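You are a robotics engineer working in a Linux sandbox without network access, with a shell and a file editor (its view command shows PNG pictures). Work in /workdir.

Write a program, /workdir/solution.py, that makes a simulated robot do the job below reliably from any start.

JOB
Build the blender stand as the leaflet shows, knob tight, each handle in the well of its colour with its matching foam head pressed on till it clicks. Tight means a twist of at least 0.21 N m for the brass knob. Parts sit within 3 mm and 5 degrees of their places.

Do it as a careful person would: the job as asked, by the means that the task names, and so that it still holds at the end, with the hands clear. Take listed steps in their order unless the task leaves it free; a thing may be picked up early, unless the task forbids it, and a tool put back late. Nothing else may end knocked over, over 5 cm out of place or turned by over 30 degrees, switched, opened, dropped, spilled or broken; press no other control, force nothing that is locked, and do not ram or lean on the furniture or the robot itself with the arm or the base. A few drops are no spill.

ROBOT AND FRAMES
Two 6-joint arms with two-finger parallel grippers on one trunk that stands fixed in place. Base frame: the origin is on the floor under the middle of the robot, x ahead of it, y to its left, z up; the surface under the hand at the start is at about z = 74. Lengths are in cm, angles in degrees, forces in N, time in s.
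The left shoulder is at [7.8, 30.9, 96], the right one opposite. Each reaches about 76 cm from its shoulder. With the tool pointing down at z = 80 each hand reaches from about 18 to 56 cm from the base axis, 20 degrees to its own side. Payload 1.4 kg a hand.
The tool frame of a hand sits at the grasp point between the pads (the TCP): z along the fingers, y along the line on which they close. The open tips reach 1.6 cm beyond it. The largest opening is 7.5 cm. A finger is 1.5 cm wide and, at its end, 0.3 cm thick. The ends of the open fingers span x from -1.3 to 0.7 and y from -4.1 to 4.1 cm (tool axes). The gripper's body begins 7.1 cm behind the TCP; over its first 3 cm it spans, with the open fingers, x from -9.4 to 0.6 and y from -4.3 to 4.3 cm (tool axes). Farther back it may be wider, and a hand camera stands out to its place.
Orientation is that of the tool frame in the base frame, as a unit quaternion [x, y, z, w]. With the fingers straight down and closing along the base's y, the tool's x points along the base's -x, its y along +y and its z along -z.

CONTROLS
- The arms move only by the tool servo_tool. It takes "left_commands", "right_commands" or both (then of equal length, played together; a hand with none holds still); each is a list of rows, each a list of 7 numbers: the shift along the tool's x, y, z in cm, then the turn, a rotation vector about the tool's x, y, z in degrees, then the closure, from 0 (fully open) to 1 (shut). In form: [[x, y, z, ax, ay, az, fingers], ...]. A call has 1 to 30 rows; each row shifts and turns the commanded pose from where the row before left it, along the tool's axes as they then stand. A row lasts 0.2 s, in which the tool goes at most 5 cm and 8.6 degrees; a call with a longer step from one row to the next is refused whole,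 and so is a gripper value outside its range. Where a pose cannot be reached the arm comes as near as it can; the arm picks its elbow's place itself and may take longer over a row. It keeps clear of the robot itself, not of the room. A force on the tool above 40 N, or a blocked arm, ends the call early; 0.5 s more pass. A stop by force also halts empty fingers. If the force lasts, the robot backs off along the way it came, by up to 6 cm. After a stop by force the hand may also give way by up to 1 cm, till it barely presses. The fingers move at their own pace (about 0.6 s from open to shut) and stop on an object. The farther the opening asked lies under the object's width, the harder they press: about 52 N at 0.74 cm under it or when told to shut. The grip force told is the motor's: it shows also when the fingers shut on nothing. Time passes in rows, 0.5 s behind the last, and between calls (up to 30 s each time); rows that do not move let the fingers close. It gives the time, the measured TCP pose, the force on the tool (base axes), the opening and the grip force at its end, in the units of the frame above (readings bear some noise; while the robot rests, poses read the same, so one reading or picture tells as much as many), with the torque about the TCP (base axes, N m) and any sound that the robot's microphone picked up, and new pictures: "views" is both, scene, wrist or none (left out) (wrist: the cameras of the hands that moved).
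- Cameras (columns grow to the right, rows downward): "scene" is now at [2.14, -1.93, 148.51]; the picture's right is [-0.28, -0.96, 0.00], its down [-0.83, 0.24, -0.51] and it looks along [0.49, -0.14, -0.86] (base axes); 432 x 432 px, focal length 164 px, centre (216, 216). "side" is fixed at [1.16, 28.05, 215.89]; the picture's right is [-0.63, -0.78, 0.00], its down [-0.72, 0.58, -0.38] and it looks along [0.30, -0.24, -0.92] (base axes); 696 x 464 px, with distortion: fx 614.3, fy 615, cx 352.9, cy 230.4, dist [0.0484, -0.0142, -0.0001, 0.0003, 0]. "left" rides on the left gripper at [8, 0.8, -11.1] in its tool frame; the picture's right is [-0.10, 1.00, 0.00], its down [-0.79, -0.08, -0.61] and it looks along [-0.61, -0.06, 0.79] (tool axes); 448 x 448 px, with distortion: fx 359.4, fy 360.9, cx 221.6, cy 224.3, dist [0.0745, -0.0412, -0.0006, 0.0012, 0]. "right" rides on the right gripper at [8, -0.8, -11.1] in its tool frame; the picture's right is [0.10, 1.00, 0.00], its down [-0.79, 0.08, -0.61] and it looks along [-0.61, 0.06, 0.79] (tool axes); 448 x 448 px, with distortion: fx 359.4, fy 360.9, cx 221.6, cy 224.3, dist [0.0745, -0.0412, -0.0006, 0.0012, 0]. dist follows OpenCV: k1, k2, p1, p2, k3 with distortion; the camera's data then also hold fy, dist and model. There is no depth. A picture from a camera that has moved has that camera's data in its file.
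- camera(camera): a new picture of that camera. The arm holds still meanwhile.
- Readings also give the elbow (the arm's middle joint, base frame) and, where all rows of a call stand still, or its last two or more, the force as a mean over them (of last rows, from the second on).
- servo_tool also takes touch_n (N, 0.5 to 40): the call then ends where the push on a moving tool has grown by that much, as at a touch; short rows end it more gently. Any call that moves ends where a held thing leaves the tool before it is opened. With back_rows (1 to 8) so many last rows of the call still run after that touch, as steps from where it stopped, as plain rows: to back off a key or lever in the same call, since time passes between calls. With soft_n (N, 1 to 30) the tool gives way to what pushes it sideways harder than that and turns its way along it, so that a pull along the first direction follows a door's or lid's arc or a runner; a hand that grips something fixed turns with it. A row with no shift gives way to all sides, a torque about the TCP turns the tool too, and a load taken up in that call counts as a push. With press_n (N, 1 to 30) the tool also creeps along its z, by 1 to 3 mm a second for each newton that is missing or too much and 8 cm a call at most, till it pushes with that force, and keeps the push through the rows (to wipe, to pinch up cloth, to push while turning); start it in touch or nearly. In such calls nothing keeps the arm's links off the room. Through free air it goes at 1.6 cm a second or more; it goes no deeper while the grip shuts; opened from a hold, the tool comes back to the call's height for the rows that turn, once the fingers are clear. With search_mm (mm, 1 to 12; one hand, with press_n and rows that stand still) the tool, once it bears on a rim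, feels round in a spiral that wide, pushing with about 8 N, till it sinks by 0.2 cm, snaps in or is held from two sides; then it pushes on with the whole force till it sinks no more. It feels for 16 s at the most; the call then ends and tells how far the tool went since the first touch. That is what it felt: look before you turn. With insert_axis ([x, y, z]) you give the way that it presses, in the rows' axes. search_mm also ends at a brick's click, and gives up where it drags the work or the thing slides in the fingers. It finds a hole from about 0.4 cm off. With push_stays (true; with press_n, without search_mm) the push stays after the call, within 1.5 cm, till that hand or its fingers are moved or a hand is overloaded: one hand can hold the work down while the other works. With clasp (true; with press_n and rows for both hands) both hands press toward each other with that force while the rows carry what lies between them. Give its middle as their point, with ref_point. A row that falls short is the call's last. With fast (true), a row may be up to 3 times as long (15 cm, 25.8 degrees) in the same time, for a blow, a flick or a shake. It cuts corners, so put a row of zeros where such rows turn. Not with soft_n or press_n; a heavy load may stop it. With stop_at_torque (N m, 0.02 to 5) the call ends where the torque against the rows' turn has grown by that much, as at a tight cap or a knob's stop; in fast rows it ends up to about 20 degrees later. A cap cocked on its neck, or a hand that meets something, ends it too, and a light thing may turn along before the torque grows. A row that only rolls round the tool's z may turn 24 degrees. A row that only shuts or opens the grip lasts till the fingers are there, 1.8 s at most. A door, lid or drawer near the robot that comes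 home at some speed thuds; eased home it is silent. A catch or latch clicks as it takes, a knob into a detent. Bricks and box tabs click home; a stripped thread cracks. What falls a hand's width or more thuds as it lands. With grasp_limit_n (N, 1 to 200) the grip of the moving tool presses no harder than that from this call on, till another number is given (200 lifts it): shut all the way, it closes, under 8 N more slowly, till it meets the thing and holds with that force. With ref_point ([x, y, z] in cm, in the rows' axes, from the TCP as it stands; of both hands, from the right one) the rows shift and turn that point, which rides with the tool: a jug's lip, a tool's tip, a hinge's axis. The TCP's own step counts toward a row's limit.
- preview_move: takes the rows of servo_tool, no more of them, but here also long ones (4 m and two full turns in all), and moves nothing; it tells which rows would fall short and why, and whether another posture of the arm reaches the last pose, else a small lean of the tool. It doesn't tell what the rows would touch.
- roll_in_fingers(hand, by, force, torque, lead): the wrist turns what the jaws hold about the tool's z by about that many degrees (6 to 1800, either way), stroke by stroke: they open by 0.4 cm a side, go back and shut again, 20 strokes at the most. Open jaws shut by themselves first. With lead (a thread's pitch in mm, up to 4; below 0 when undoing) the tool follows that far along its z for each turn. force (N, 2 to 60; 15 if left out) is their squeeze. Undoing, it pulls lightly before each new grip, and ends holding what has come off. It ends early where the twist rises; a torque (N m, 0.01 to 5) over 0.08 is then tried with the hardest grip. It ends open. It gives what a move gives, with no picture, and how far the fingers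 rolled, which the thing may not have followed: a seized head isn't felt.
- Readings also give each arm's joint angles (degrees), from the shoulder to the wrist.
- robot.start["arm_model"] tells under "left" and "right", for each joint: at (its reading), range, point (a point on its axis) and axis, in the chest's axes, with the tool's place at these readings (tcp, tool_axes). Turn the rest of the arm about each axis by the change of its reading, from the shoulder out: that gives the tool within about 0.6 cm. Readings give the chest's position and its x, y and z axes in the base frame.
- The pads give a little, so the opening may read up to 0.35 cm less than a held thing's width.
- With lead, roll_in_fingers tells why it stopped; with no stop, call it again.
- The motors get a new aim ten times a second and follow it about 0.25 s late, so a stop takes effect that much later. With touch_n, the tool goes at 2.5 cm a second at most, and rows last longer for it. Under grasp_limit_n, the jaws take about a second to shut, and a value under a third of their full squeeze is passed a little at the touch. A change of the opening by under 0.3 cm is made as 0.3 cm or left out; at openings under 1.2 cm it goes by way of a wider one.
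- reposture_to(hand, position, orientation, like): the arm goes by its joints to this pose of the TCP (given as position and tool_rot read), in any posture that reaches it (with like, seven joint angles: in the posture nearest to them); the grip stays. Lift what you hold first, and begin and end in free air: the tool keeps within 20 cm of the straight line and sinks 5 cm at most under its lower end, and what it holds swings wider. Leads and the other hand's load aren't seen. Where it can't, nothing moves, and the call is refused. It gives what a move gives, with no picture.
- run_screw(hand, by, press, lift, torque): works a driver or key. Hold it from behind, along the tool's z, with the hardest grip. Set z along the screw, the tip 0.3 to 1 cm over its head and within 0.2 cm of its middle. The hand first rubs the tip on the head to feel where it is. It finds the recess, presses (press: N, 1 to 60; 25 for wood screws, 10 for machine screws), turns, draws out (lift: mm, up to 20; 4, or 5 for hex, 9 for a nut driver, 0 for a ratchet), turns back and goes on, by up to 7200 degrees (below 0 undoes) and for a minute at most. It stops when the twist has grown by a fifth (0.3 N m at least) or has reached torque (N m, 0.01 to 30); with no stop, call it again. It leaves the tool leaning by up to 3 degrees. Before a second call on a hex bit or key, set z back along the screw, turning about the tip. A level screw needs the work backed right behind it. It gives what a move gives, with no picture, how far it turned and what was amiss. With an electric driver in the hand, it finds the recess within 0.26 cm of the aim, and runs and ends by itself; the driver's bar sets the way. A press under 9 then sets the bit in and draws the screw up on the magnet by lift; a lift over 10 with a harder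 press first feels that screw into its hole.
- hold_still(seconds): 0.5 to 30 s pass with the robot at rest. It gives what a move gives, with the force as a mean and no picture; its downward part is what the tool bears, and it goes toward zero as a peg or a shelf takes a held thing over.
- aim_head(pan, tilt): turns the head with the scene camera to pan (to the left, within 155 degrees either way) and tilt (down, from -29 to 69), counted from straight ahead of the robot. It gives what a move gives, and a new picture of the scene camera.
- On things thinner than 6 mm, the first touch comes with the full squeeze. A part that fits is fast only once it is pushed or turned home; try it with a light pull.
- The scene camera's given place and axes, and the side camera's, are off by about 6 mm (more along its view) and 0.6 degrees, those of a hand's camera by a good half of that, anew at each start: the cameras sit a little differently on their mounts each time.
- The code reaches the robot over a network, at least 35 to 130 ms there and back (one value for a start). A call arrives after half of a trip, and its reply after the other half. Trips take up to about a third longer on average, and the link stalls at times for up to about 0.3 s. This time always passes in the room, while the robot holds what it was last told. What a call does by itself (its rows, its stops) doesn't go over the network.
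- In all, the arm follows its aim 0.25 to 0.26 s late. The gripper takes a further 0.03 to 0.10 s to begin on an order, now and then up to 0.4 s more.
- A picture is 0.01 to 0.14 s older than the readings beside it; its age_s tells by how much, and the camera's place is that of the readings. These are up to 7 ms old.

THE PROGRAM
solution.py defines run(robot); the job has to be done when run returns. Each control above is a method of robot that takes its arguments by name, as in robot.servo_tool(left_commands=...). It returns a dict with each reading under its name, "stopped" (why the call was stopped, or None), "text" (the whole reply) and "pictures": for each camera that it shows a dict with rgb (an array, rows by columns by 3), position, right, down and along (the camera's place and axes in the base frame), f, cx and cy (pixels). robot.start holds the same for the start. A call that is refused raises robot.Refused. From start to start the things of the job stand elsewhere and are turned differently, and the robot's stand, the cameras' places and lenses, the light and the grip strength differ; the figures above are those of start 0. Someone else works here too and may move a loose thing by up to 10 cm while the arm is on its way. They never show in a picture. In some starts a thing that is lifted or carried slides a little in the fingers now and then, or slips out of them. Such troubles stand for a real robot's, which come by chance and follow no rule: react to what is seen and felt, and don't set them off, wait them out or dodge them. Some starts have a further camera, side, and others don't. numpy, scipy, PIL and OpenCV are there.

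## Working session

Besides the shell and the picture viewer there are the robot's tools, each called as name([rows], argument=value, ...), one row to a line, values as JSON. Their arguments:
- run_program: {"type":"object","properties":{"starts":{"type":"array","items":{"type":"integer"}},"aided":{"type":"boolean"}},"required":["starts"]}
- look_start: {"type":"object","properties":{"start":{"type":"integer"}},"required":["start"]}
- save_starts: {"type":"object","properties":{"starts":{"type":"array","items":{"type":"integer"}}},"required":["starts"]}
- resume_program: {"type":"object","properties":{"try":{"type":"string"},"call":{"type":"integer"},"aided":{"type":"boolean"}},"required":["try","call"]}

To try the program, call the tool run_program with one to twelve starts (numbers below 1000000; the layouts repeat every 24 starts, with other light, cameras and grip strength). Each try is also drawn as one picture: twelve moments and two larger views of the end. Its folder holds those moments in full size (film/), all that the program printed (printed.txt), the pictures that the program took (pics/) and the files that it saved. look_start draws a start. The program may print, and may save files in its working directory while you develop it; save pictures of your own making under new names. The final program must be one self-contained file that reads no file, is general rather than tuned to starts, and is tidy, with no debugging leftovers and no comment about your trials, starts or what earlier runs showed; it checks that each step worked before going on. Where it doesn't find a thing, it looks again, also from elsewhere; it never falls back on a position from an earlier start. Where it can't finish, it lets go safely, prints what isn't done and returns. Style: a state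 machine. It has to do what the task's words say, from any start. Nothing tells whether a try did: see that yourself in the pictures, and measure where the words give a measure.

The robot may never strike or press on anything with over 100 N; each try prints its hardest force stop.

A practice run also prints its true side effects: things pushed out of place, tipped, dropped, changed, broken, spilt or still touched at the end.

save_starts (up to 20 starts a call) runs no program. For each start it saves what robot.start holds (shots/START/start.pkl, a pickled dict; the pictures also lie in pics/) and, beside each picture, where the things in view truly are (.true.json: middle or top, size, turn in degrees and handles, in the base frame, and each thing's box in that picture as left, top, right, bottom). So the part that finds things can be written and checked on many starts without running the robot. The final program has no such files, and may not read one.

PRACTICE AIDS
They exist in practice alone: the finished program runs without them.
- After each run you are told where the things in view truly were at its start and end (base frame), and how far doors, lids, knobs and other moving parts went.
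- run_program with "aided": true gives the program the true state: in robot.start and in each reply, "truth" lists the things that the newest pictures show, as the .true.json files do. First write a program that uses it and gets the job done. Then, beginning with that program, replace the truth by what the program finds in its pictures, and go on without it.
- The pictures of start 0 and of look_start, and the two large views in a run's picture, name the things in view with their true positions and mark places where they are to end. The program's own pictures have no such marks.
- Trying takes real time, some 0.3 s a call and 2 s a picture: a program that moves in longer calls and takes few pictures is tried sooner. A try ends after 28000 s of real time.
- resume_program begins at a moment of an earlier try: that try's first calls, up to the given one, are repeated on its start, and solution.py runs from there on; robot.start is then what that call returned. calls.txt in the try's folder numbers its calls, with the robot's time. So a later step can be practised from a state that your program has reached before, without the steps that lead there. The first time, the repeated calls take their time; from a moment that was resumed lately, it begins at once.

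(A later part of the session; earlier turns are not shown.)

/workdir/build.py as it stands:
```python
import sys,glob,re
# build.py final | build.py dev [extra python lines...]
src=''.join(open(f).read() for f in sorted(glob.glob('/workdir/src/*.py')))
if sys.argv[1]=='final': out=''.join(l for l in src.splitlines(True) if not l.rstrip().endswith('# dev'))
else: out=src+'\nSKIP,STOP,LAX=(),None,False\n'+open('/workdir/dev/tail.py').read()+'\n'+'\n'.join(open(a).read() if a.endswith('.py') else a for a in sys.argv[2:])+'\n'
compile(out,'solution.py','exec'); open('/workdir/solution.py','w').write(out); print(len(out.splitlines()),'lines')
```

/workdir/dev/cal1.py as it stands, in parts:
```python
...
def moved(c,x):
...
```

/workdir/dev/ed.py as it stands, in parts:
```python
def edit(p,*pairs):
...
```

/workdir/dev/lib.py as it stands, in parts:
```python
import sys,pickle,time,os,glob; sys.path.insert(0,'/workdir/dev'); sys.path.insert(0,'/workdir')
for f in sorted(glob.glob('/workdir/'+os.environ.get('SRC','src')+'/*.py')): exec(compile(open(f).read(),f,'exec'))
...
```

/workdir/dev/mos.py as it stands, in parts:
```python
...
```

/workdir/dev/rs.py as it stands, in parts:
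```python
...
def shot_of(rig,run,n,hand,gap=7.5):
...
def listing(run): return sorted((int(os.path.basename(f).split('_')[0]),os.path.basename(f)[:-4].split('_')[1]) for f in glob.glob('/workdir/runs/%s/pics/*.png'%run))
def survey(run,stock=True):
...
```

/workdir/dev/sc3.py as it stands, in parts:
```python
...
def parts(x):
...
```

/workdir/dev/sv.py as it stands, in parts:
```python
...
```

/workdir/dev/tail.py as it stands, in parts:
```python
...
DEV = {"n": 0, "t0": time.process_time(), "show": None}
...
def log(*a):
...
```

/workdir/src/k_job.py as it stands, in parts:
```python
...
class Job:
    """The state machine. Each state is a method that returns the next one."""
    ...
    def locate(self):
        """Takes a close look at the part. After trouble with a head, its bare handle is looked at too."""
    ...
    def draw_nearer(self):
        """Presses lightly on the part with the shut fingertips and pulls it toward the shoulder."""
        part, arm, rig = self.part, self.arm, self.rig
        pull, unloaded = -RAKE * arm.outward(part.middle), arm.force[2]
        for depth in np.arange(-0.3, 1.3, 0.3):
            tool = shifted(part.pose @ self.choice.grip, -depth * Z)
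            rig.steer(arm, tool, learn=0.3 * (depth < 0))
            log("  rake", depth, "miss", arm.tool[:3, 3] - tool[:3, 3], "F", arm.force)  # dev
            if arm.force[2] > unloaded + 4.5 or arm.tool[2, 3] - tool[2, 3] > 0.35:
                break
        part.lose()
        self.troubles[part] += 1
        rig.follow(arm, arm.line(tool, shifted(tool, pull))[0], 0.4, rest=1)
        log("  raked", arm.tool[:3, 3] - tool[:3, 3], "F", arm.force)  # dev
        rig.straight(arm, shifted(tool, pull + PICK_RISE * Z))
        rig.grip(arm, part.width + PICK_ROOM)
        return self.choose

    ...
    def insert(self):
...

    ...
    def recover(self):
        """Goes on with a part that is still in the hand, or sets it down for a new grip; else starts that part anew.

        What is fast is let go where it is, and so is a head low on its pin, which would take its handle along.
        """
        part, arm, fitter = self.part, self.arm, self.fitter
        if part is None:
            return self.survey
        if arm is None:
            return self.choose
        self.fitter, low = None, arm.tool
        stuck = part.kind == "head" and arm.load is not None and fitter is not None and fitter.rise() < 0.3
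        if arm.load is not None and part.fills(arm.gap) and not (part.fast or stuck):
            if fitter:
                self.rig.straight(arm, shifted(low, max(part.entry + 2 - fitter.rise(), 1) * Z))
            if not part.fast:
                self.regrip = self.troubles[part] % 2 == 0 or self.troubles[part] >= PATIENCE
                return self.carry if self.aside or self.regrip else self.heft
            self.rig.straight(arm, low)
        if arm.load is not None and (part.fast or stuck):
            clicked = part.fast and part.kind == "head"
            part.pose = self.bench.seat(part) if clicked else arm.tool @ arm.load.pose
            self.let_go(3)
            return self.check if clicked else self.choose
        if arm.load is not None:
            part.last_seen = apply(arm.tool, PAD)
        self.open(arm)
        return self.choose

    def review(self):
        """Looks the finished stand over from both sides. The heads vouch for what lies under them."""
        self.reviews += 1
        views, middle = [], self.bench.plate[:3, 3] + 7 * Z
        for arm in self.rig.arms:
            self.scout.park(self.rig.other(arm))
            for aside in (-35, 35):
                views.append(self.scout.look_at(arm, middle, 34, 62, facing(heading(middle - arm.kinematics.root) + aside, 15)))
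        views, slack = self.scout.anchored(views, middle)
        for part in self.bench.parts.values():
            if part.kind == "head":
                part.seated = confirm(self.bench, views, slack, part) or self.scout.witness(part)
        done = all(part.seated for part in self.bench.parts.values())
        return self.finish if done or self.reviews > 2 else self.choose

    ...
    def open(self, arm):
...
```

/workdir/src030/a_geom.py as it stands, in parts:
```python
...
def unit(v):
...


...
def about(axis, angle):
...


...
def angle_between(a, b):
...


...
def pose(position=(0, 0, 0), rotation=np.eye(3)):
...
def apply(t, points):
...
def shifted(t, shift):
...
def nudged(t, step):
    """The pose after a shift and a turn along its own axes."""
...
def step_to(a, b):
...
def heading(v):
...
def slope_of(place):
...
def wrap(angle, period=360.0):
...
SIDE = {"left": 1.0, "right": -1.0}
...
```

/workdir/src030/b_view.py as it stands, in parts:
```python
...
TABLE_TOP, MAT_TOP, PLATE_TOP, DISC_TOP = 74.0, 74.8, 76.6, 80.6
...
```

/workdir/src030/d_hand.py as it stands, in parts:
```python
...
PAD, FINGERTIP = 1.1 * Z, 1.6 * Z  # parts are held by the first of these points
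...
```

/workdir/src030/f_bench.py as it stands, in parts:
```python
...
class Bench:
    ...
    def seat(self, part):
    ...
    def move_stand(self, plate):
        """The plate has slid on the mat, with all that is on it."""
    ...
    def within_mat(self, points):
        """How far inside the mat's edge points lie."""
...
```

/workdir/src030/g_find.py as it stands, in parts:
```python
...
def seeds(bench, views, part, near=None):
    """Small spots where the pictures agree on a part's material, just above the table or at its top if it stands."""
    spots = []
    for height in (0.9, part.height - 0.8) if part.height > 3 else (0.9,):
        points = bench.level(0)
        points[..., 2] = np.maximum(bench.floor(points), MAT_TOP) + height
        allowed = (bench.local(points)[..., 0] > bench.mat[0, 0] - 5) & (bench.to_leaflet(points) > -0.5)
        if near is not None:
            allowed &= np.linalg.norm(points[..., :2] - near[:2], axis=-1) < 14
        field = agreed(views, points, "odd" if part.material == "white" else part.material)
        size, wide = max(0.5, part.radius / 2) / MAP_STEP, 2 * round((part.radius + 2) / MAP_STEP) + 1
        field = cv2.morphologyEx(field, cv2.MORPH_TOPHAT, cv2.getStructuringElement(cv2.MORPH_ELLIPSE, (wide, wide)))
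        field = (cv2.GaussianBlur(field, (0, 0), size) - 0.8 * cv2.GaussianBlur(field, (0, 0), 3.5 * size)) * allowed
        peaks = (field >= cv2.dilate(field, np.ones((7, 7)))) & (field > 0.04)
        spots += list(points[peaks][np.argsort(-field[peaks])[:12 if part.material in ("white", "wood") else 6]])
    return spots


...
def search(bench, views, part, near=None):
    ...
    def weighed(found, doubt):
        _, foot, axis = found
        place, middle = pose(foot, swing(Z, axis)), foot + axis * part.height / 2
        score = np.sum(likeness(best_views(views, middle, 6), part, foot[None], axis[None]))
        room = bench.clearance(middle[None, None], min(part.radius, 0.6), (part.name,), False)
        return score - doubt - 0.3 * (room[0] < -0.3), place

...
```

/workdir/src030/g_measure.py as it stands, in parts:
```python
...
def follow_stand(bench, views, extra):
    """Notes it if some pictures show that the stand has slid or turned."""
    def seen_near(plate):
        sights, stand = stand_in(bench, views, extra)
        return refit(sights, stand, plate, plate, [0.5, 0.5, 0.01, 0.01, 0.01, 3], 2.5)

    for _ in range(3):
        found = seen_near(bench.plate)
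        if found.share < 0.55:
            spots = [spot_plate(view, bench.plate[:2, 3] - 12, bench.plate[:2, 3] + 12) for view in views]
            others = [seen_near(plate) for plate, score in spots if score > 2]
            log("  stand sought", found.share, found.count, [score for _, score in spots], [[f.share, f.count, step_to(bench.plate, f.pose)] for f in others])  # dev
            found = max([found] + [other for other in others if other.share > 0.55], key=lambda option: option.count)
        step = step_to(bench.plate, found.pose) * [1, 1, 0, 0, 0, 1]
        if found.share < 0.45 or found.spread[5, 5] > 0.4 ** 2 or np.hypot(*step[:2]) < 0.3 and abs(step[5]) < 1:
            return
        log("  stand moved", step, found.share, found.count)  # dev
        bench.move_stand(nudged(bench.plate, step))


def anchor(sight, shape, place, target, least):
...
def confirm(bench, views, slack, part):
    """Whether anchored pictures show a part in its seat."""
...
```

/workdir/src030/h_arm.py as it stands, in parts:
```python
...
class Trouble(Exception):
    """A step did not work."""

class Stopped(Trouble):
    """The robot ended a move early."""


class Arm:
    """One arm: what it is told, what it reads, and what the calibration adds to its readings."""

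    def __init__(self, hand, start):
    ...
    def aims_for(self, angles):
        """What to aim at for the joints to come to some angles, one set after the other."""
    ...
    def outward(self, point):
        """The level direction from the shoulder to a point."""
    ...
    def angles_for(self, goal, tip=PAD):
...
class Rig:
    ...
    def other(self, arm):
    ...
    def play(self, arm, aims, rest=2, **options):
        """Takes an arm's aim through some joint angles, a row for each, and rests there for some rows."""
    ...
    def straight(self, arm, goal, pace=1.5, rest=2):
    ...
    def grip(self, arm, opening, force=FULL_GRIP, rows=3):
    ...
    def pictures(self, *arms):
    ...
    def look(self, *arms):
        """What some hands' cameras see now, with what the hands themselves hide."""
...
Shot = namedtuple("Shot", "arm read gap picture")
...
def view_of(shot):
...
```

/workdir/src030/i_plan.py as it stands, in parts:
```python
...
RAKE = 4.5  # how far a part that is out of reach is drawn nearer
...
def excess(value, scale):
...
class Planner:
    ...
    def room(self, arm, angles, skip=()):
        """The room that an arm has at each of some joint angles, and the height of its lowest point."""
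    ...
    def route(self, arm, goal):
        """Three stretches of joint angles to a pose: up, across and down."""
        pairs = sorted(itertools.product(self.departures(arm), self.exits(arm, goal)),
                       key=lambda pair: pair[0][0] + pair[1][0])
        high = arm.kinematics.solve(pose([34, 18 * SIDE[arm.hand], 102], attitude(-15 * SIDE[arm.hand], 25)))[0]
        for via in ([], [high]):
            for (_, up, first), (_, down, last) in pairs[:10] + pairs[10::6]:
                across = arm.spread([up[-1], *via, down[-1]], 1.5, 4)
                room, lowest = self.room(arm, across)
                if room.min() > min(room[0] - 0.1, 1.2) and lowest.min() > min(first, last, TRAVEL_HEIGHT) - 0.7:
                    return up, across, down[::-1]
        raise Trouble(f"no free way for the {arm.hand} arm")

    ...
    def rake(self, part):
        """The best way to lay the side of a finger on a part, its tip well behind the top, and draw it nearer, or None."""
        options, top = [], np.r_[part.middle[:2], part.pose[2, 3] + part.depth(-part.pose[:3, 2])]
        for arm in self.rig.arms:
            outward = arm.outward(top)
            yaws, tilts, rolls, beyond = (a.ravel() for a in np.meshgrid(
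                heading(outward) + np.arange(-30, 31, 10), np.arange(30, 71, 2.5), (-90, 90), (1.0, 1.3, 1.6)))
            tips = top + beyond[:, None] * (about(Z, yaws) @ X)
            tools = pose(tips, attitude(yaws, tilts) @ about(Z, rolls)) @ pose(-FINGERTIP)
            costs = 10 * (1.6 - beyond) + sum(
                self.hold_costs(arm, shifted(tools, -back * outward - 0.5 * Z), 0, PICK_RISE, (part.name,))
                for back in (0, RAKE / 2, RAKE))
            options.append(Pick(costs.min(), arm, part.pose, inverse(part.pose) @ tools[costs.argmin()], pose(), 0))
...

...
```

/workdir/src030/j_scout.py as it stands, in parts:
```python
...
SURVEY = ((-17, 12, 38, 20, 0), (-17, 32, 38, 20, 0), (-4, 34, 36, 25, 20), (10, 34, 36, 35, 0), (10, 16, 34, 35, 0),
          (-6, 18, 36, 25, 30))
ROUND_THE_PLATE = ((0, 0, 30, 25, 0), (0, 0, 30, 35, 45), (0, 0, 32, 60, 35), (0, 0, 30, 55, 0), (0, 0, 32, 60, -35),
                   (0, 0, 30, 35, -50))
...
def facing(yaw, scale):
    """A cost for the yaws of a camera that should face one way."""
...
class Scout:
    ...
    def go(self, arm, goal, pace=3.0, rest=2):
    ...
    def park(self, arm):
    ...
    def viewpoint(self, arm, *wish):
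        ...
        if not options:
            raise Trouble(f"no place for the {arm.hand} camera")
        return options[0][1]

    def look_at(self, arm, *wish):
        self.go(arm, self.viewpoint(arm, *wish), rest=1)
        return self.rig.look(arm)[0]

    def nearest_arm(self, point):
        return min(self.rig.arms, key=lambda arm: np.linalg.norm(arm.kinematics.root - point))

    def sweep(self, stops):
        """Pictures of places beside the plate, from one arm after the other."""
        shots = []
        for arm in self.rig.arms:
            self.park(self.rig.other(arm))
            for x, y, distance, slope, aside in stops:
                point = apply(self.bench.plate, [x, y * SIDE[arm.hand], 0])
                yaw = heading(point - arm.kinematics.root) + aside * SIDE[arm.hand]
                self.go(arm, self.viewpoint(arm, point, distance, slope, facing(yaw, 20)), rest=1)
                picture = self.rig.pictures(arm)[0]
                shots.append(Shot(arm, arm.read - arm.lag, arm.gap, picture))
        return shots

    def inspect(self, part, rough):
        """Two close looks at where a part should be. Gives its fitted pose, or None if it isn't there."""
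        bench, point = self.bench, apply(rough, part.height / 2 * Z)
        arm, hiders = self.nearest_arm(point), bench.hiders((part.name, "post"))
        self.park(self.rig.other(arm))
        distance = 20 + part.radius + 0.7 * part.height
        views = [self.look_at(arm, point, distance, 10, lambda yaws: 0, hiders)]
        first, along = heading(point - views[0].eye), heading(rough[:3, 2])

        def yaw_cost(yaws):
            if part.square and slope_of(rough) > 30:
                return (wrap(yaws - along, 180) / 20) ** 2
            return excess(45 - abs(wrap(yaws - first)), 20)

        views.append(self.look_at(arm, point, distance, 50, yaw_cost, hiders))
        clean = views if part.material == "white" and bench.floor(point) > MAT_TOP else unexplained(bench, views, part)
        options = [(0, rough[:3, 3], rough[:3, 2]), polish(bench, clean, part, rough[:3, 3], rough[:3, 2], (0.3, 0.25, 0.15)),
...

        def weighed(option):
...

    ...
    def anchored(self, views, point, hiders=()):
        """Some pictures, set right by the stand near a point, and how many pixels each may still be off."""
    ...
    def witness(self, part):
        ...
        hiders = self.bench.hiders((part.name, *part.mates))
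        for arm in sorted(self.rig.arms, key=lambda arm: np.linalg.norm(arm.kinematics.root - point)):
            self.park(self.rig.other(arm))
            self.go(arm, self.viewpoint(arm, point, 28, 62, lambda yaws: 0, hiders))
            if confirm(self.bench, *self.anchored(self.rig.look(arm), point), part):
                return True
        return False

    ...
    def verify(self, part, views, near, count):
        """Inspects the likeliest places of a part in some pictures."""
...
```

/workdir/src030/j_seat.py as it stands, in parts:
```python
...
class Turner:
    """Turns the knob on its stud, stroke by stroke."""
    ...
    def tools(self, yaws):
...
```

View /workdir/v/show.png

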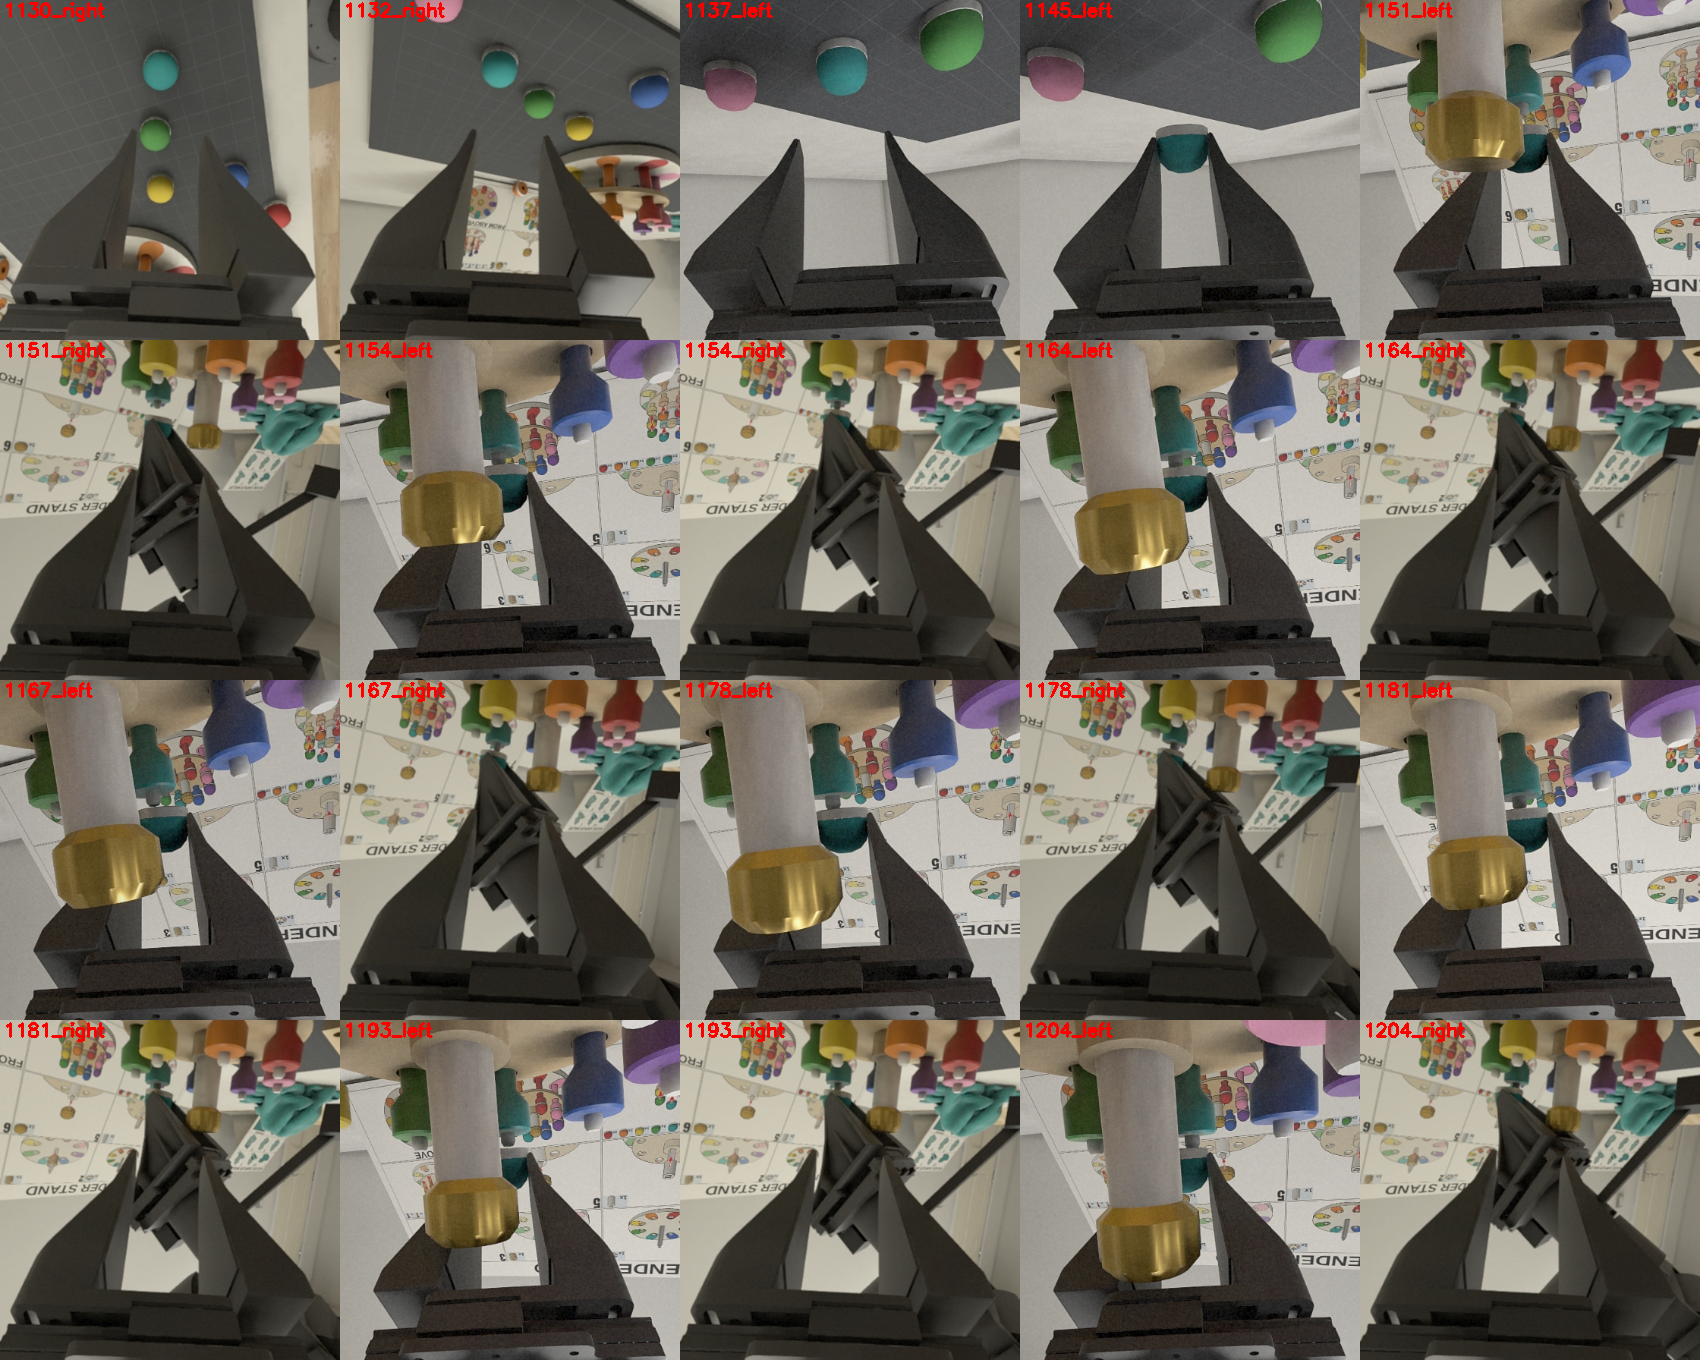

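```bash
cd /workdir/dev; sed -n 1,30p ../src/a_geom.py; cat > e1.py <<'E'
import sys; sys.path.insert(0,'/workdir/dev')
from ed import edit
edit('h_arm.py','''class Stopped(Trouble):
    """The robot ended a move early."""
''','''class Stopped(Trouble):
    """The robot ended a move early."""


class NoWay(Trouble):
    """An arm can't get to where it is wanted, and hasn't set out."""
''')
edit('i_plan.py','''raise Trouble(f"no free way for the {arm.hand} arm")''','''raise NoWay(f"no free way for the {arm.hand} arm")''',
'''(-90, 90), (1.0, 1.3, 1.6)))''','''(-90, 90), (1.3, 1.6, 1.9, 2.2)))''',
'''costs = 10 * (1.6 - beyond) + sum(''','''costs = 10 * (2.2 - beyond) + sum(''')
edit('j_scout.py','''            raise Trouble(f"no place for the {arm.hand} camera")''','''            raise NoWay(f"no place for the {arm.hand} camera")''',
'''    def look_at(self, arm, *wish):
        self.go(arm, self.viewpoint(arm, *wish), rest=1)
        return self.rig.look(arm)[0]

    def nearest_arm(self, point):
        return min(self.rig.arms, key=lambda arm: np.linalg.norm(arm.kinematics.root - point))
''','''    def visit(self, arm, wishes):
        """Takes an arm's camera to one viewpoint after the other, but for those that it can't get to."""
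        self.park(self.rig.other(arm))
        for wish in wishes:
            try:
                self.go(arm, self.viewpoint(arm, *wish), rest=1)
            except NoWay:
                continue
            yield arm

    def looks(self, arm, *wishes):
        return [self.rig.look(arm)[0] for arm in self.visit(arm, wishes)]

    def fan(self, arm, point, distance, slope, asides):
        """Pictures of a point from ahead of an arm's shoulder and from aside."""
        ahead = heading(point - arm.kinematics.root)
        return self.looks(arm, *[(point, distance, slope, facing(ahead + aside, 20)) for aside in asides])

    def arms_near(self, point):
        return sorted(self.rig.arms, key=lambda arm: np.linalg.norm(arm.kinematics.root - point))
''',
'''        shots = []
        for arm in self.rig.arms:
            self.park(self.rig.other(arm))
            for x, y, distance, slope, aside in stops:
                point = apply(self.bench.plate, [x, y * SIDE[arm.hand], 0])
                yaw = heading(point - arm.kinematics.root) + aside * SIDE[arm.hand]
                self.go(arm, self.viewpoint(arm, point, distance, slope, facing(yaw, 20)), rest=1)
                picture = self.rig.pictures(arm)[0]
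                shots.append(Shot(arm, arm.read - arm.lag, arm.gap, picture))
        return shots
''','''        def wishes(arm):
            for x, y, distance, slope, aside in stops:
                point = apply(self.bench.plate, [x, y * SIDE[arm.hand], 0])
                yield point, distance, slope, facing(heading(point - arm.kinematics.root) + aside * SIDE[arm.hand], 20)

        return [Shot(arm, arm.read - arm.lag, arm.gap, picture) for arm in self.rig.arms
                for there in self.visit(arm, wishes(arm)) for picture in self.rig.pictures(there)]

    def close_looks(self, part, rough):
        """A steep and a slanting picture of a part at its rough pose, by the nearer arm or else by the other."""
        point, hiders = apply(rough, part.height / 2 * Z), self.bench.hiders((part.name, "post"))
        distance = 20 + part.radius + 0.7 * part.height

        def yaw_cost(yaws):
            if part.square and slope_of(rough) > 30:
                return (wrap(yaws - heading(rough[:3, 2]), 180) / 20) ** 2
            return excess(45 - abs(wrap(yaws - heading(point - views[0].eye))), 20)

        for arm in self.arms_near(point):
            views = self.looks(arm, (point, distance, 10, lambda yaws: 0, hiders))
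            if views:
                return views + self.looks(arm, (point, distance, 50, yaw_cost, hiders))
        return []
''',
'''        """Two close looks at where a part should be. Gives its fitted pose, or None if it isn't there."""
        bench, point = self.bench, apply(rough, part.height / 2 * Z)
        arm, hiders = self.nearest_arm(point), bench.hiders((part.name, "post"))
        self.park(self.rig.other(arm))
        distance = 20 + part.radius + 0.7 * part.height
        views = [self.look_at(arm, point, distance, 10, lambda yaws: 0, hiders)]
        first, along = heading(point - views[0].eye), heading(rough[:3, 2])

        def yaw_cost(yaws):
            if part.square and slope_of(rough) > 30:
                return (wrap(yaws - along, 180) / 20) ** 2
            return excess(45 - abs(wrap(yaws - first)), 20)

        views.append(self.look_at(arm, point, distance, 50, yaw_cost, hiders))
''','''        """Looks closely at where a part should be. Gives its fitted pose, or None if it isn't seen there."""
        bench, point, views = self.bench, apply(rough, part.height / 2 * Z), self.close_looks(part, rough)
        if not views:
            return None
''',
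'''        for arm in sorted(self.rig.arms, key=lambda arm: np.linalg.norm(arm.kinematics.root - point)):
            self.park(self.rig.other(arm))
            self.go(arm, self.viewpoint(arm, point, 28, 62, lambda yaws: 0, hiders))
            if confirm(self.bench, *self.anchored(self.rig.look(arm), point), part):
                return True
''','''        for arm in self.arms_near(point):
            views = self.looks(arm, (point, 28, 62, lambda yaws: 0, hiders))
            if views and confirm(self.bench, *self.anchored(views, point), part):
                return True
''',
'''        if near is not None:
            arm = self.nearest_arm(near)
            self.park(self.rig.other(arm))
            ahead = heading(near - arm.kinematics.root)
            views = [self.look_at(arm, np.r_[near[:2], MAT_TOP], 42, 25, facing(ahead + aside, 25)) for aside in (-45, 0, 45)]
            found = self.verify(part, views, near, 2)
            if found is not None:
                return found
        return self.verify(part, [view_of(shot) for shot in self.sweep(SURVEY + ROUND_THE_PLATE[:1])], None, 4)
''','''        views = [] if near is None else self.fan(self.arms_near(near)[0], np.r_[near[:2], MAT_TOP], 42, 25, (-45, 0, 45))
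        found = self.verify(part, views, near, 2) if views else None
        if found is not None:
            return found
        return self.verify(part, [view_of(shot) for shot in self.sweep(SURVEY + ROUND_THE_PLATE[:1])], None, 4)
''')
edit('k_job.py','''        """Presses lightly on the part with the shut fingertips and pulls it toward the shoulder."""
        part, arm, rig = self.part, self.arm, self.rig
        pull, unloaded = -RAKE * arm.outward(part.middle), arm.force[2]
        for depth in np.arange(-0.3, 1.3, 0.3):
            tool = shifted(part.pose @ self.choice.grip, -depth * Z)
''','''        """Presses lightly on the part with the shut fingertips and pulls it toward the shoulder.

        A finger that bears on something yields outward, so it comes down aslant.
        """
        part, arm, rig = self.part, self.arm, self.rig
        inward, unloaded = -arm.outward(part.middle), arm.force[2]
        pull = RAKE * inward
        for depth in np.arange(-0.3, 1.3, 0.3):
            tool = shifted(part.pose @ self.choice.grip, 0.8 * (depth + 0.3) * inward - depth * Z)
''',
'''            return self.check if clicked else self.choose
        if arm.load is not None:
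            part.last_seen = apply(arm.tool, PAD)
        self.open(arm)
        return self.choose
''','''            return self.check if clicked else self.find_stand
        if arm.load is not None:
            part.last_seen = apply(arm.tool, PAD)
        self.open(arm)
        return self.find_stand

    def find_stand(self):
        """The stand may have been pushed or moved."""
        middle = self.bench.plate[:3, 3] + 3 * Z
        follow_stand(self.bench, self.scout.fan(self.scout.arms_near(middle)[0], middle, 36, 55, (-35, 35)), ())
        return self.choose
''',
'''        views, middle = [], self.bench.plate[:3, 3] + 7 * Z
        for arm in self.rig.arms:
            self.scout.park(self.rig.other(arm))
            for aside in (-35, 35):
                views.append(self.scout.look_at(arm, middle, 34, 62, facing(heading(middle - arm.kinematics.root) + aside, 15)))
''','''        middle = self.bench.plate[:3, 3] + 7 * Z
        views = [view for arm in self.rig.arms for view in self.scout.fan(arm, middle, 34, 62, (-35, 35))]
''')
edit('g_find.py','''        return score - doubt - 0.3 * (room[0] < -0.3), place''','''        return score - doubt - 0.3 * (room[0] < -0.3) - 0.08 * (bench.within_mat(middle) < -1), place''')
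E
python3 e1.py; cat ../src/c_fit.py | sed -n 60,189p; grep -n "look_at\|nearest_arm" ../src/*.py *.py | head
```

```text
"""Builds the blender stand: spacer, disc, sleeve and knob on the post, then the handles, then their foam heads.

Lengths are in cm and angles in degrees. Poses are 4 x 4 matrices in the robot's base frame.
"""
import copy
import itertools
import math
from collections import Counter, namedtuple

import cv2
import numpy as np
from scipy.optimize import least_squares, minimize
from scipy.spatial import ConvexHull
from scipy.spatial.distance import cdist
from scipy.spatial.transform import Rotation

# ---------------------------------------------------------------------------------------------- geometry

X, Y, Z = np.eye(3)


def unit(v):
    v = np.asarray(v, float)
    return v / np.maximum(np.linalg.norm(v, axis=-1, keepdims=True), 1e-12)


def turn(vector):
    """Rotation matrices for rotation vectors in degrees."""
    v = np.radians(np.asarray(vector, float))
    angle = np.linalg.norm(v, axis=-1)[..., None, None]

    def placed(self, place):
        rotation = place[:3, :3]
        return Shape([Piece(apply(place, piece.corners), piece.kind) for piece in self.pieces],
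                     [curve._replace(points=apply(place, curve.points), outward=curve.outward @ rotation.T,
                                     facing=curve.facing @ rotation.T) for curve in self.curves])

    def hides(self, place, eye, points, grow):
        back = inverse(place)
        eye, points = apply(back, eye), apply(back, points)
        return np.any([piece.crossed(eye, points, grow) for piece in self.pieces] + [np.zeros(len(points), bool)], 0)

    def outlines(self, view, place):
        """For each piece its outline in a picture: the corners on it and their pixels."""
        for piece in self.pieces:
            pixels = view.project(apply(place, piece.corners))
            order = cv2.convexHull(pixels.astype(np.float32), returnPoints=False)[:, 0]
            yield piece, piece.corners[order], pixels[order]

    def marks(self, view, place, hiders=(), gap=4.0):
        """Points on the edges that a picture should show: place, outward direction, material and contrast."""
        eye = apply(inverse(place), view.eye)
        groups = []
        for piece, corners, pixels in self.outlines(view, place):
            sides = np.roll(pixels, -1, 0) - pixels
            ends = np.cumsum(np.linalg.norm(sides, axis=1))
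            if piece.kind is None or ends[-1] < 4 * gap:
                continue
            spots = np.linspace(0, ends[-1], min(int(ends[-1] / gap), 120), endpoint=False) + 0.01
            i = np.searchsorted(ends, spots)
            share = 1 - (ends[i] - spots) / np.linalg.norm(sides[i], axis=1)
            along = (np.roll(corners, -1, 0) - corners)[i]
            points = corners[i] + along * share[:, None]
            outward = unit(np.cross(along, points - eye))
            outward *= np.sign(((points - piece.middle) * outward).sum(1))[:, None]
            beyond = eye + (points + 0.06 * outward - eye) * 2
            keep = np.ones(len(points), bool)
            for other in self.pieces:
                if other is not piece:
                    keep &= ~other.crossed(eye, beyond if other.kind == piece.kind else points, -0.01)
            groups.append((points[keep], outward[keep], piece.kind, 0.0 if piece.kind in ("white", "trim") else 0.9))
        for curve in self.curves:
            sight = unit(eye - curve.points)
            keep = ((sight * curve.facing).sum(1) > 0.15) & ~self.hides(pose(), eye, curve.points + 0.03 * curve.facing, 0)
            outward = unit(np.cross(np.cross(curve.facing, curve.outward), sight))
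            outward *= np.sign((outward * curve.outward).sum(1))[:, None]
            groups.append((curve.points[keep], outward[keep], curve.kind, curve.contrast))
        for points, outward, kind, contrast in groups:
            world = apply(place, points)
            keep = view.shows(view.project(world))
            for shape, where in hiders:
                keep[keep] = ~shape.hides(where, view.eye, world[keep], 0.12)
            if keep.any():
                yield points[keep], outward[keep], kind, contrast


def find_edges(view, pixels, normals, kind, contrast, span, sheen=0.0):
    """Along each normal the offset of a material's likeliest edge, whether there is one, and whether the material shows.

    A glossy flank mirrors what is round it, so its own colour may begin as many pixels within as sheen says, or lack.
    """
    steps = np.arange(-span - 2.5, span + 2.6, 0.5)
    line = pixels[:, None] + normals[:, None] * steps[:, None]
    colour = view.colours(line)
    likeness = sample(view.mask(kind), line)
    change = np.linalg.norm(colour[:, 4:] + colour[:, 3:-1] - colour[:, 1:-3] - colour[:, :-4], axis=2) / 2
    before, strength, after = change[:, 1:-3], change[:, 2:-2], change[:, 3:-1]
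    inside, outside, offsets = likeness[:, :-8], likeness[:, 8:], steps[4:-4]
    for share in (0.25, 0.5, 0.75, 1.0) if sheen else ():
        deeper = sample(view.mask(kind), line[:, :-8] - normals[:, None] * share * sheen)
        inside = np.maximum(inside, deeper * (1 - 0.3 * share))
    match = ramp(inside - outside, 0, 0.1) if kind == "bright" else inside * (1 - contrast * outside)
    match = np.maximum(match, 0.3 * (sheen > 0))
    score = (np.sqrt(np.minimum(strength, 60)) * match * (strength >= before) * (strength >= after)
             * np.exp(-0.5 * (offsets / span) ** 2))
    at = np.arange(len(pixels)), score.argmax(1)
    bend = np.minimum(before[at] - 2 * strength[at] + after[at], -1e-6)
    offset = offsets[at[1]] + np.clip(0.25 * (before[at] - after[at]) / bend, -0.3, 0.3)
    return offset, (score[at] > 0) & (match[at] > 0.25) & (strength[at] > 7), (inside.max(1) > 0.25) | (sheen == 0)


def fit(sights, shape, start, pivot, sigma, spans=(7, 4, 2.5, 2), slack=0.05, guess=(0,) * 6):
    """Moves a shape from its start pose till its edges lie on those in the pictures.

    Each sight is a view with the things that may hide the shape in it; each picture may be off by slack pixels.
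    The shape shifts and turns along the pivot's axes, beginning with a guess; sigma says how far it is expected to.
    The result tells what share of its edges was found, and the covariance of the step. White trim counts only in
    narrow searches.
    """
    sigma, local = np.r_[sigma, np.repeat(np.ones(len(sights)) * slack, 2)], inverse(pivot) @ start
    x = np.r_[guess, np.zeros(2 * len(sights))]
    for span in spans:
        place, found, expected, coloured = nudged(pivot, x) @ local, [], 0, []
        for k, (view, hiders) in enumerate(sights):
            groups = [(np.zeros((0, 3)), np.zeros((0, 2)), np.zeros((0, 2)))]
            for points, outward, kind, contrast in shape.marks(view, place, hiders):
                if kind == "trim" and span > 3:
                    continue
                pixels = view.project(apply(place, points))
                normals = unit(view.project(apply(place, points + 0.01 * outward)) - pixels)
                pixels = pixels + x[6 + 2 * k:8 + 2 * k]
                sheen = shape.sheen * view.focal[0] / np.linalg.norm(place[:3, 3] - view.eye)
                offset, ok, shows = find_edges(view, pixels, normals, kind, contrast, span, sheen)
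                expected += len(points)
                coloured += list(shows[ok])
                groups.append((points[ok], normals[ok], (pixels + normals * offset[:, None])[ok]))
            found.append((view, *map(np.vstack, zip(*groups))))
        if sum(len(points) for _, points, _, _ in found) < 6:
            return Fit(start, 0.0, 0, np.diag(sigma[:6] ** 2))

        def misses(x):
            moved = nudged(pivot, x) @ local
            return np.concatenate([((view.project(apply(moved, points)) + shift - edges) * normals).sum(1)
                                   for (view, points, normals, edges), shift in zip(found, x[6:].reshape(-1, 2))])

        for scale in (0.6, 0.4, 0.25, 0.2):
            error = misses(x)
            slope = np.array([(misses(x + 1e-3 * e) - error) / 1e-3 for e in np.eye(len(x))]).T
            weight = 1.5 / (1 + (error / (scale * span + 0.1)) ** 2)
            info = slope.T @ (slope * weight[:, None]) + np.diag(sigma ** -2)
            x = x - np.linalg.solve(info, slope.T @ (weight * error) + x / sigma ** 2)
        error = misses(x)
    count = int(min((abs(error) < 1.1).sum(), 2 * (abs(error[coloured]) < 1.1).sum()))
    return Fit(nudged(pivot, x) @ local, count / expected, count, np.linalg.inv(info)[:6, :6])


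def refit(sights, shape, start, pivot, sigma, slack=0.05):
    """The better of a narrow and a wide search."""
    fits = [fit(sights, shape, start, pivot, sigma, spans, slack) for spans in ((6, 3, 2), (15, 9, 5, 3, 2))]
    return max(fits, key=lambda found: found.count)
e1.py:16:'''    def look_at(self, arm, *wish):
e1.py:20:    def nearest_arm(self, point):
e1.py:79:        arm, hiders = self.nearest_arm(point), bench.hiders((part.name, "post"))
e1.py:82:        views = [self.look_at(arm, point, distance, 10, lambda yaws: 0, hiders)]
e1.py:90:        views.append(self.look_at(arm, point, distance, 50, yaw_cost, hiders))
e1.py:107:            arm = self.nearest_arm(near)
e1.py:110:            views = [self.look_at(arm, np.r_[near[:2], MAT_TOP], 42, 25, facing(ahead + aside, 25)) for aside in (-45, 0, 45)]
e1.py:157:                views.append(self.scout.look_at(arm, middle, 34, 62, facing(heading(middle - arm.kinematics.root) + aside, 15)))
t56.py:10:        s=Scout(types.SimpleNamespace(other=lambda a:a),b,None); s.nearest_arm=lambda p:None; s.park=lambda a:None; s.look_at=lambda *a:next(it)
```

```bash
cd /workdir/dev; cat > t72.py <<'E'
from rs import *
import copy
run='030_start303'
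rig,b,V=survey(run,False)
for n in ('spacer','disc','sleeve'):
    p=b.parts[n]; p.pose=b.seat(p); p.seated=True
k=b.parts['knob']; k.pose=shifted(b.seat(k),0.15*Z)
L=[x for x in listing(run) if x[0]>=492]
plate0=b.plate.copy(); poses={n:p.pose for n,p in b.parts.items()}
for i in range(0,30,2):
    b.plate=plate0.copy()
    for n,p in b.parts.items(): p.pose=poses[n]
    views=[view_of(shot_of(rig,run,n,h,3.9 if h=='right' else 4.0)) for n,h in L[i:i+2]]
    t=time.time(); follow_stand(b,views,())
    print('==',L[i:i+2],[round(angle_between(b.plate[:3,3]-v.eye,-Z)) for v in views],step_to(plate0,b.plate),round(time.time()-t,1))
E
OMP_NUM_THREADS=1 python3 t72.py 2>&1 | grep -v "stand sought" | tail -60 | cut -c1-200
```

```text
plate [55.07 -3.19 76.59] -1.2657855450537463 [array([-1.5 ,  0.37,  0.2 ,  0.81, -1.04, -1.56]), array([-0.34,  0.8 , -0.49,  4.52,  3.08, -0.67])]
== [(492, 'right'), (495, 'right')] [31, 38] [0. 0. 0. 0. 0. 0.] 0.6
== [(497, 'right'), (499, 'right')] [31, 38] [0. 0. 0. 0. 0. 0.] 0.5
== [(501, 'right'), (503, 'right')] [31, 37] [0. 0. 0. 0. 0. 0.] 0.6
   0   stand moved [-0.73 -2.12 0.00 0.00 0.00 -20.82] 0.88 603
== [(505, 'right'), (507, 'right')] [41, 34] [ -0.73  -2.12   0.     0.     0.   -20.82] 2.0
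   0   stand moved [-0.86 -2.09 0.00 0.00 0.00 -20.64] 0.81 463
== [(509, 'right'), (511, 'right')] [33, 25] [ -0.86  -2.09   0.     0.     0.   -20.64] 2.0
   0   stand moved [-0.81 -2.26 0.00 0.00 0.00 -21.01] 0.82 439
== [(513, 'right'), (515, 'right')] [57, 30] [ -0.81  -2.26   0.     0.     0.   -21.01] 1.5
   0   stand moved [-0.65 -2.10 0.00 -0.00 0.00 -20.81] 0.87 346
== [(517, 'right'), (521, 'left')] [41, 47] [ -0.65  -2.1    0.     0.     0.   -20.81] 1.5
   0   stand moved [-0.72 -2.08 0.00 0.00 0.00 -20.90] 0.95 138
== [(523, 'left'), (525, 'left')] [54, 48] [ -0.72  -2.08   0.     0.     0.   -20.9 ] 1.3
   0   stand moved [-0.66 -2.06 0.00 0.00 -0.00 -20.77] 0.96 118
== [(527, 'left'), (529, 'left')] [54, 49] [ -0.66  -2.06   0.     0.     0.   -20.77] 1.3
   0   stand moved [-0.80 -2.37 0.00 -0.00 -0.00 -20.99] 0.91 505
== [(531, 'left'), (533, 'left')] [43, 41] [ -0.8   -2.37   0.     0.     0.   -20.99] 2.0
   0   stand moved [-0.68 -2.38 0.00 -0.00 0.00 -20.83] 0.89 345
== [(536, 'right'), (538, 'right')] [45, 51] [ -0.68  -2.38   0.     0.     0.   -20.83] 2.0
== [(540, 'right'), (542, 'right')] [45, 51] [0. 0. 0. 0. 0. 0.] 0.2
   0   stand moved [-0.74 -2.35 0.00 -0.00 0.00 -20.56] 0.84 331
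== [(544, 'right'), (546, 'right')] [37, 35] [ -0.74  -2.35   0.     0.     0.   -20.56] 1.4
== [(548, 'right'), (551, 'right')] [35, 32] [0. 0. 0. 0. 0. 0.] 0.6
== [(553, 'right'), (555, 'right')] [37, 31] [0. 0. 0. 0. 0. 0.] 0.5
```

```bash
cd /workdir/dev; sed -i 's/for i in range(0,30,2):/for i in (0,2,4,20,24):/' t72.py; OMP_NUM_THREADS=1 python3 t72.py 2>&1 | tail -60 | cut -c1-260; grep -n "def spot_plate" -A32 ../src/b_view.py
```

```text
plate [55.07 -3.19 76.59] -1.2657855450537463 [array([-1.5 ,  0.37,  0.2 ,  0.81, -1.04, -1.56]), array([-0.34,  0.8 , -0.49,  4.52,  3.08, -0.67])]
   0   stand sought 0.15 36 [1.39 1.42] []
== [(492, 'right'), (495, 'right')] [31, 38] [0. 0. 0. 0. 0. 0.] 0.6
   0   stand sought 0.13 30 [1.49 1.45] []
== [(497, 'right'), (499, 'right')] [31, 38] [0. 0. 0. 0. 0. 0.] 0.5
   0   stand sought 0.14 29 [1.53 1.36] []
== [(501, 'right'), (503, 'right')] [31, 37] [0. 0. 0. 0. 0. 0.] 0.5
   0   stand sought 0.24 86 [2.25 2.42] [[0.09 46 [-10.10 -8.76 0.01 0.00 -0.00 79.52]] [0.89 345 [-0.68 -2.38 0.01 -0.00 0.00 -20.83]]]
   0   stand moved [-0.68 -2.38 0.00 -0.00 0.00 -20.83] 0.89 345
== [(536, 'right'), (538, 'right')] [45, 51] [ -0.68  -2.38   0.     0.     0.   -20.83] 2.0
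   0   stand sought 0.11 35 [1.33 3.39] [[0.84 331 [-0.74 -2.35 0.01 -0.00 0.00 -20.56]]]
   0   stand moved [-0.74 -2.35 0.00 -0.00 0.00 -20.56] 0.84 331
== [(544, 'right'), (546, 'right')] [37, 35] [ -0.74  -2.35   0.     0.     0.   -20.56] 1.5
128:def spot_plate(view, low, high, shade=""):
129-    """Rough pose of the base plate within a rectangle, from the ring of its colours, and how well they match."""
130-    step, reach = 0.4, 20
131-    grid = level_grid(np.subtract(low, reach * step), np.add(high, reach * step), PLATE_TOP, step)
132-    pixels = view.project(grid)
133-    fields = [cv2.GaussianBlur(sample(view.mask(shade + colour), pixels), (0, 0), 1.5) for colour in COLOURS]
134-    rows, columns = np.array(grid.shape[:2]) - 2 * reach
135-    best = (0.0, None)
136-    for yaw in np.arange(0, 360, 4.0):
137-        score = 0
138-        for k, field in enumerate(fields):
139-            i, j = np.rint(about(Z, yaw + 45 * k)[:2, 0] * 7.8 / step).astype(int) + reach
140-            score = score + field[i:i + rows, j:j + columns]
141-        i, j = np.unravel_index(score.argmax(), score.shape)
142-        if score[i, j] > best[0]:
143-            best = (float(score[i, j]), pose(grid[i + reach, j + reach], about(Z, yaw)))
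144-    return best[1], best[0]
```

```bash
cd /workdir/dev; cat inj_b.py; cat tail.py | head -60; cat > e2.py <<'E'
import sys; sys.path.insert(0,'/workdir/dev')
from ed import edit
edit('g_measure.py','''    """Notes it if some pictures show that the stand has slid or turned."""''','''    """Notes it if some pictures show that the stand has slid or turned. Tells whether they show it at all."""''',
'''abs(step[5]) < 1:
            return
''','''abs(step[5]) < 1:
            break
''',
'''        bench.move_stand(nudged(bench.plate, step))
''','''        bench.move_stand(nudged(bench.plate, step))
    return found.share > 0.55
''')
edit('k_job.py','''        follow_stand(self.bench, self.scout.fan(self.scout.arms_near(middle)[0], middle, 36, 55, (-35, 35)), ())
''','''        for arm in self.scout.arms_near(middle):
            if follow_stand(self.bench, self.scout.fan(arm, middle, 36, 55, (-35, 35)), ()):
                break
''')
E
python3 e2.py
```

```text
SKIP = tuple(f"{c} {k}" for c in ("blue", "purple", "pink", "orange", "yellow", "green") for k in ("handle", "head"))
_carry, _done = Job.carry, set()
def _drop(self):
    log("INJECTED drop of", self.part.name, (self.arm.tool @ self.arm.load.pose)[:3, 3])
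    self.rig.grip(self.arm, self.part.width + 1.2); self.rig.grip(self.arm, 0)
def carry(self):
    first = self.part.kind not in _done and self.part.kind in KINDS
    if first and WHERE == "mat":
        _done.add(self.part.kind); self.rig.straight(self.arm, shifted(self.arm.tool, 3 * Z)); _drop(self)
        return self.heft
    state = _carry(self)
    if first and state == self.align:
        _done.add(self.part.kind)
        aside = 4.5 if self.part.step < 4 else 1.5
        self.rig.straight(self.arm, shifted(self.arm.tool, -aside * self.arm.outward(self.arm.tool[:3, 3]))); _drop(self)
    return state
Job.carry = carry
def review(self): return self.finish
Job.review = review


import pickle, os, re, time, traceback
np.set_printoptions(precision=2, suppress=True, linewidth=200)
DEV = {"n": 0, "t0": time.process_time(), "show": None}
def _f(a):
    if isinstance(a, (float, np.floating)): return "%.2f" % a
    if isinstance(a, (list, tuple)): return "[" + " ".join(_f(x) for x in a) + "]"
    if isinstance(a, np.ndarray): return "[" + " ".join(_f(float(x)) for x in a.ravel()) + "]"
    return str(a)
def log(*a):
    if DEV.get("file"): print("%4d" % DEV["n"], *map(_f, a), file=DEV["file"], flush=True)
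    else: print("%4d" % DEV["n"], *map(_f, a))
def show(tag, views, shape, place, others=()):
    if DEV["show"]: DEV["show"](tag, views, shape, place, others)
class Recorder:
    def __init__(s, robot):
        s.robot, s.start, s.Refused, s.log = robot, robot.start, robot.Refused, []
        s.keep("start", {}, robot.start)
    def keep(s, name, kw, r):
        r = dict(r); r["pictures"] = {c: {k: v for k, v in p.items() if k != "rgb"} for c, p in (r.get("pictures") or {}).items()}
        s.log.append((name, kw, r))
    def __getattr__(s, name):
        def call(**kw):
            r = getattr(s.robot, name)(**kw); DEV["n"] += 1; s.keep(name, kw, r)
            extra = [l for l in r["text"].split("\n") if not re.match(r"(t:|left|right|chest|head pan|stops so far)", l)]
            if extra or r["stopped"]: log("   TEXT", r["stopped"], extra)
            return r
        return call
def run(robot):
    rec = Recorder(robot); DEV["file"] = open("log.txt", "w")
    import builtins; globals()["print"] = lambda *a, **k: builtins.print(*a, **k) if k else log("PRINT", *a)
    try:
        job = Job(rec); DEV["job"] = job; job.run()
    except Exception:
        log("CRASH", traceback.format_exc()); builtins.print("CRASH")
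    finally:
        log("cpu", time.process_time() - DEV["t0"], "sim", rec.log[-1][2]["t"])
        pickle.dump(rec.log, open("log.pkl", "wb"))
```

```bash
cd /workdir; cat > dev/inj_c.py <<'E'
_survey, _regrip, _n = Job.survey, Turner.regrip, [0]
def survey(self):
    global STOP
    state = _survey(self)
    x, y = self.bench.plate[:2, 3]
    if x > 58:
        STOP = "spacer"
    elif x < 49:
        self.part = part = self.bench.parts["orange handle"]
        log("INJECTED ghost; was", part.pose[:3, 3])
        part.pose = pose([21.57, 21.4, 74.96], about(X, -84))
        self.locate(); log("located", part.pose[:3, 3]); return None
    else:
        STOP = "handle"
    return state
def regrip(self, force):
    _n[0] += 1
    if _n[0] == 7:
        self.rig.play(self.arm, self.arm.aims_for(self.arm.angles_for(self.tools(self.yaw))[None]), 0)
        self.rig.grip(self.arm, self.part.width + 2, rows=2)
        d = -2.6 * unit(self.arm.tool[:3, 2] * [1, 1, 0]); b = DEV["job"].bench
        log("INJECTED stand shift", d)
        b.move_stand(shifted(b.plate, d) @ pose(rotation=about(Z, 21))); self.axis = self.axis + d; self.tool = shifted(self.tool, d)
        self.rig.straight(self.arm, self.tools(self.yaw))
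    _regrip(self, force)
Job.survey, Turner.regrip = survey, regrip
E
cd dev; (OMP_NUM_THREADS=1 python3 mock.py 3 2>&1 | tail -3) & (OMP_NUM_THREADS=1 python3 mock.py 10 0.1 2>&1 | tail -12); wait; cd ..; python3 build.py dev dev/inj_c.py
```

```text
The stand is built.
sim 1803.8000000001375 calls 1124 cpu 23.058527946472168
The stand is built.
sim 1773.0000000001353 calls 1083 cpu 23.12157917022705
2688 lines
```

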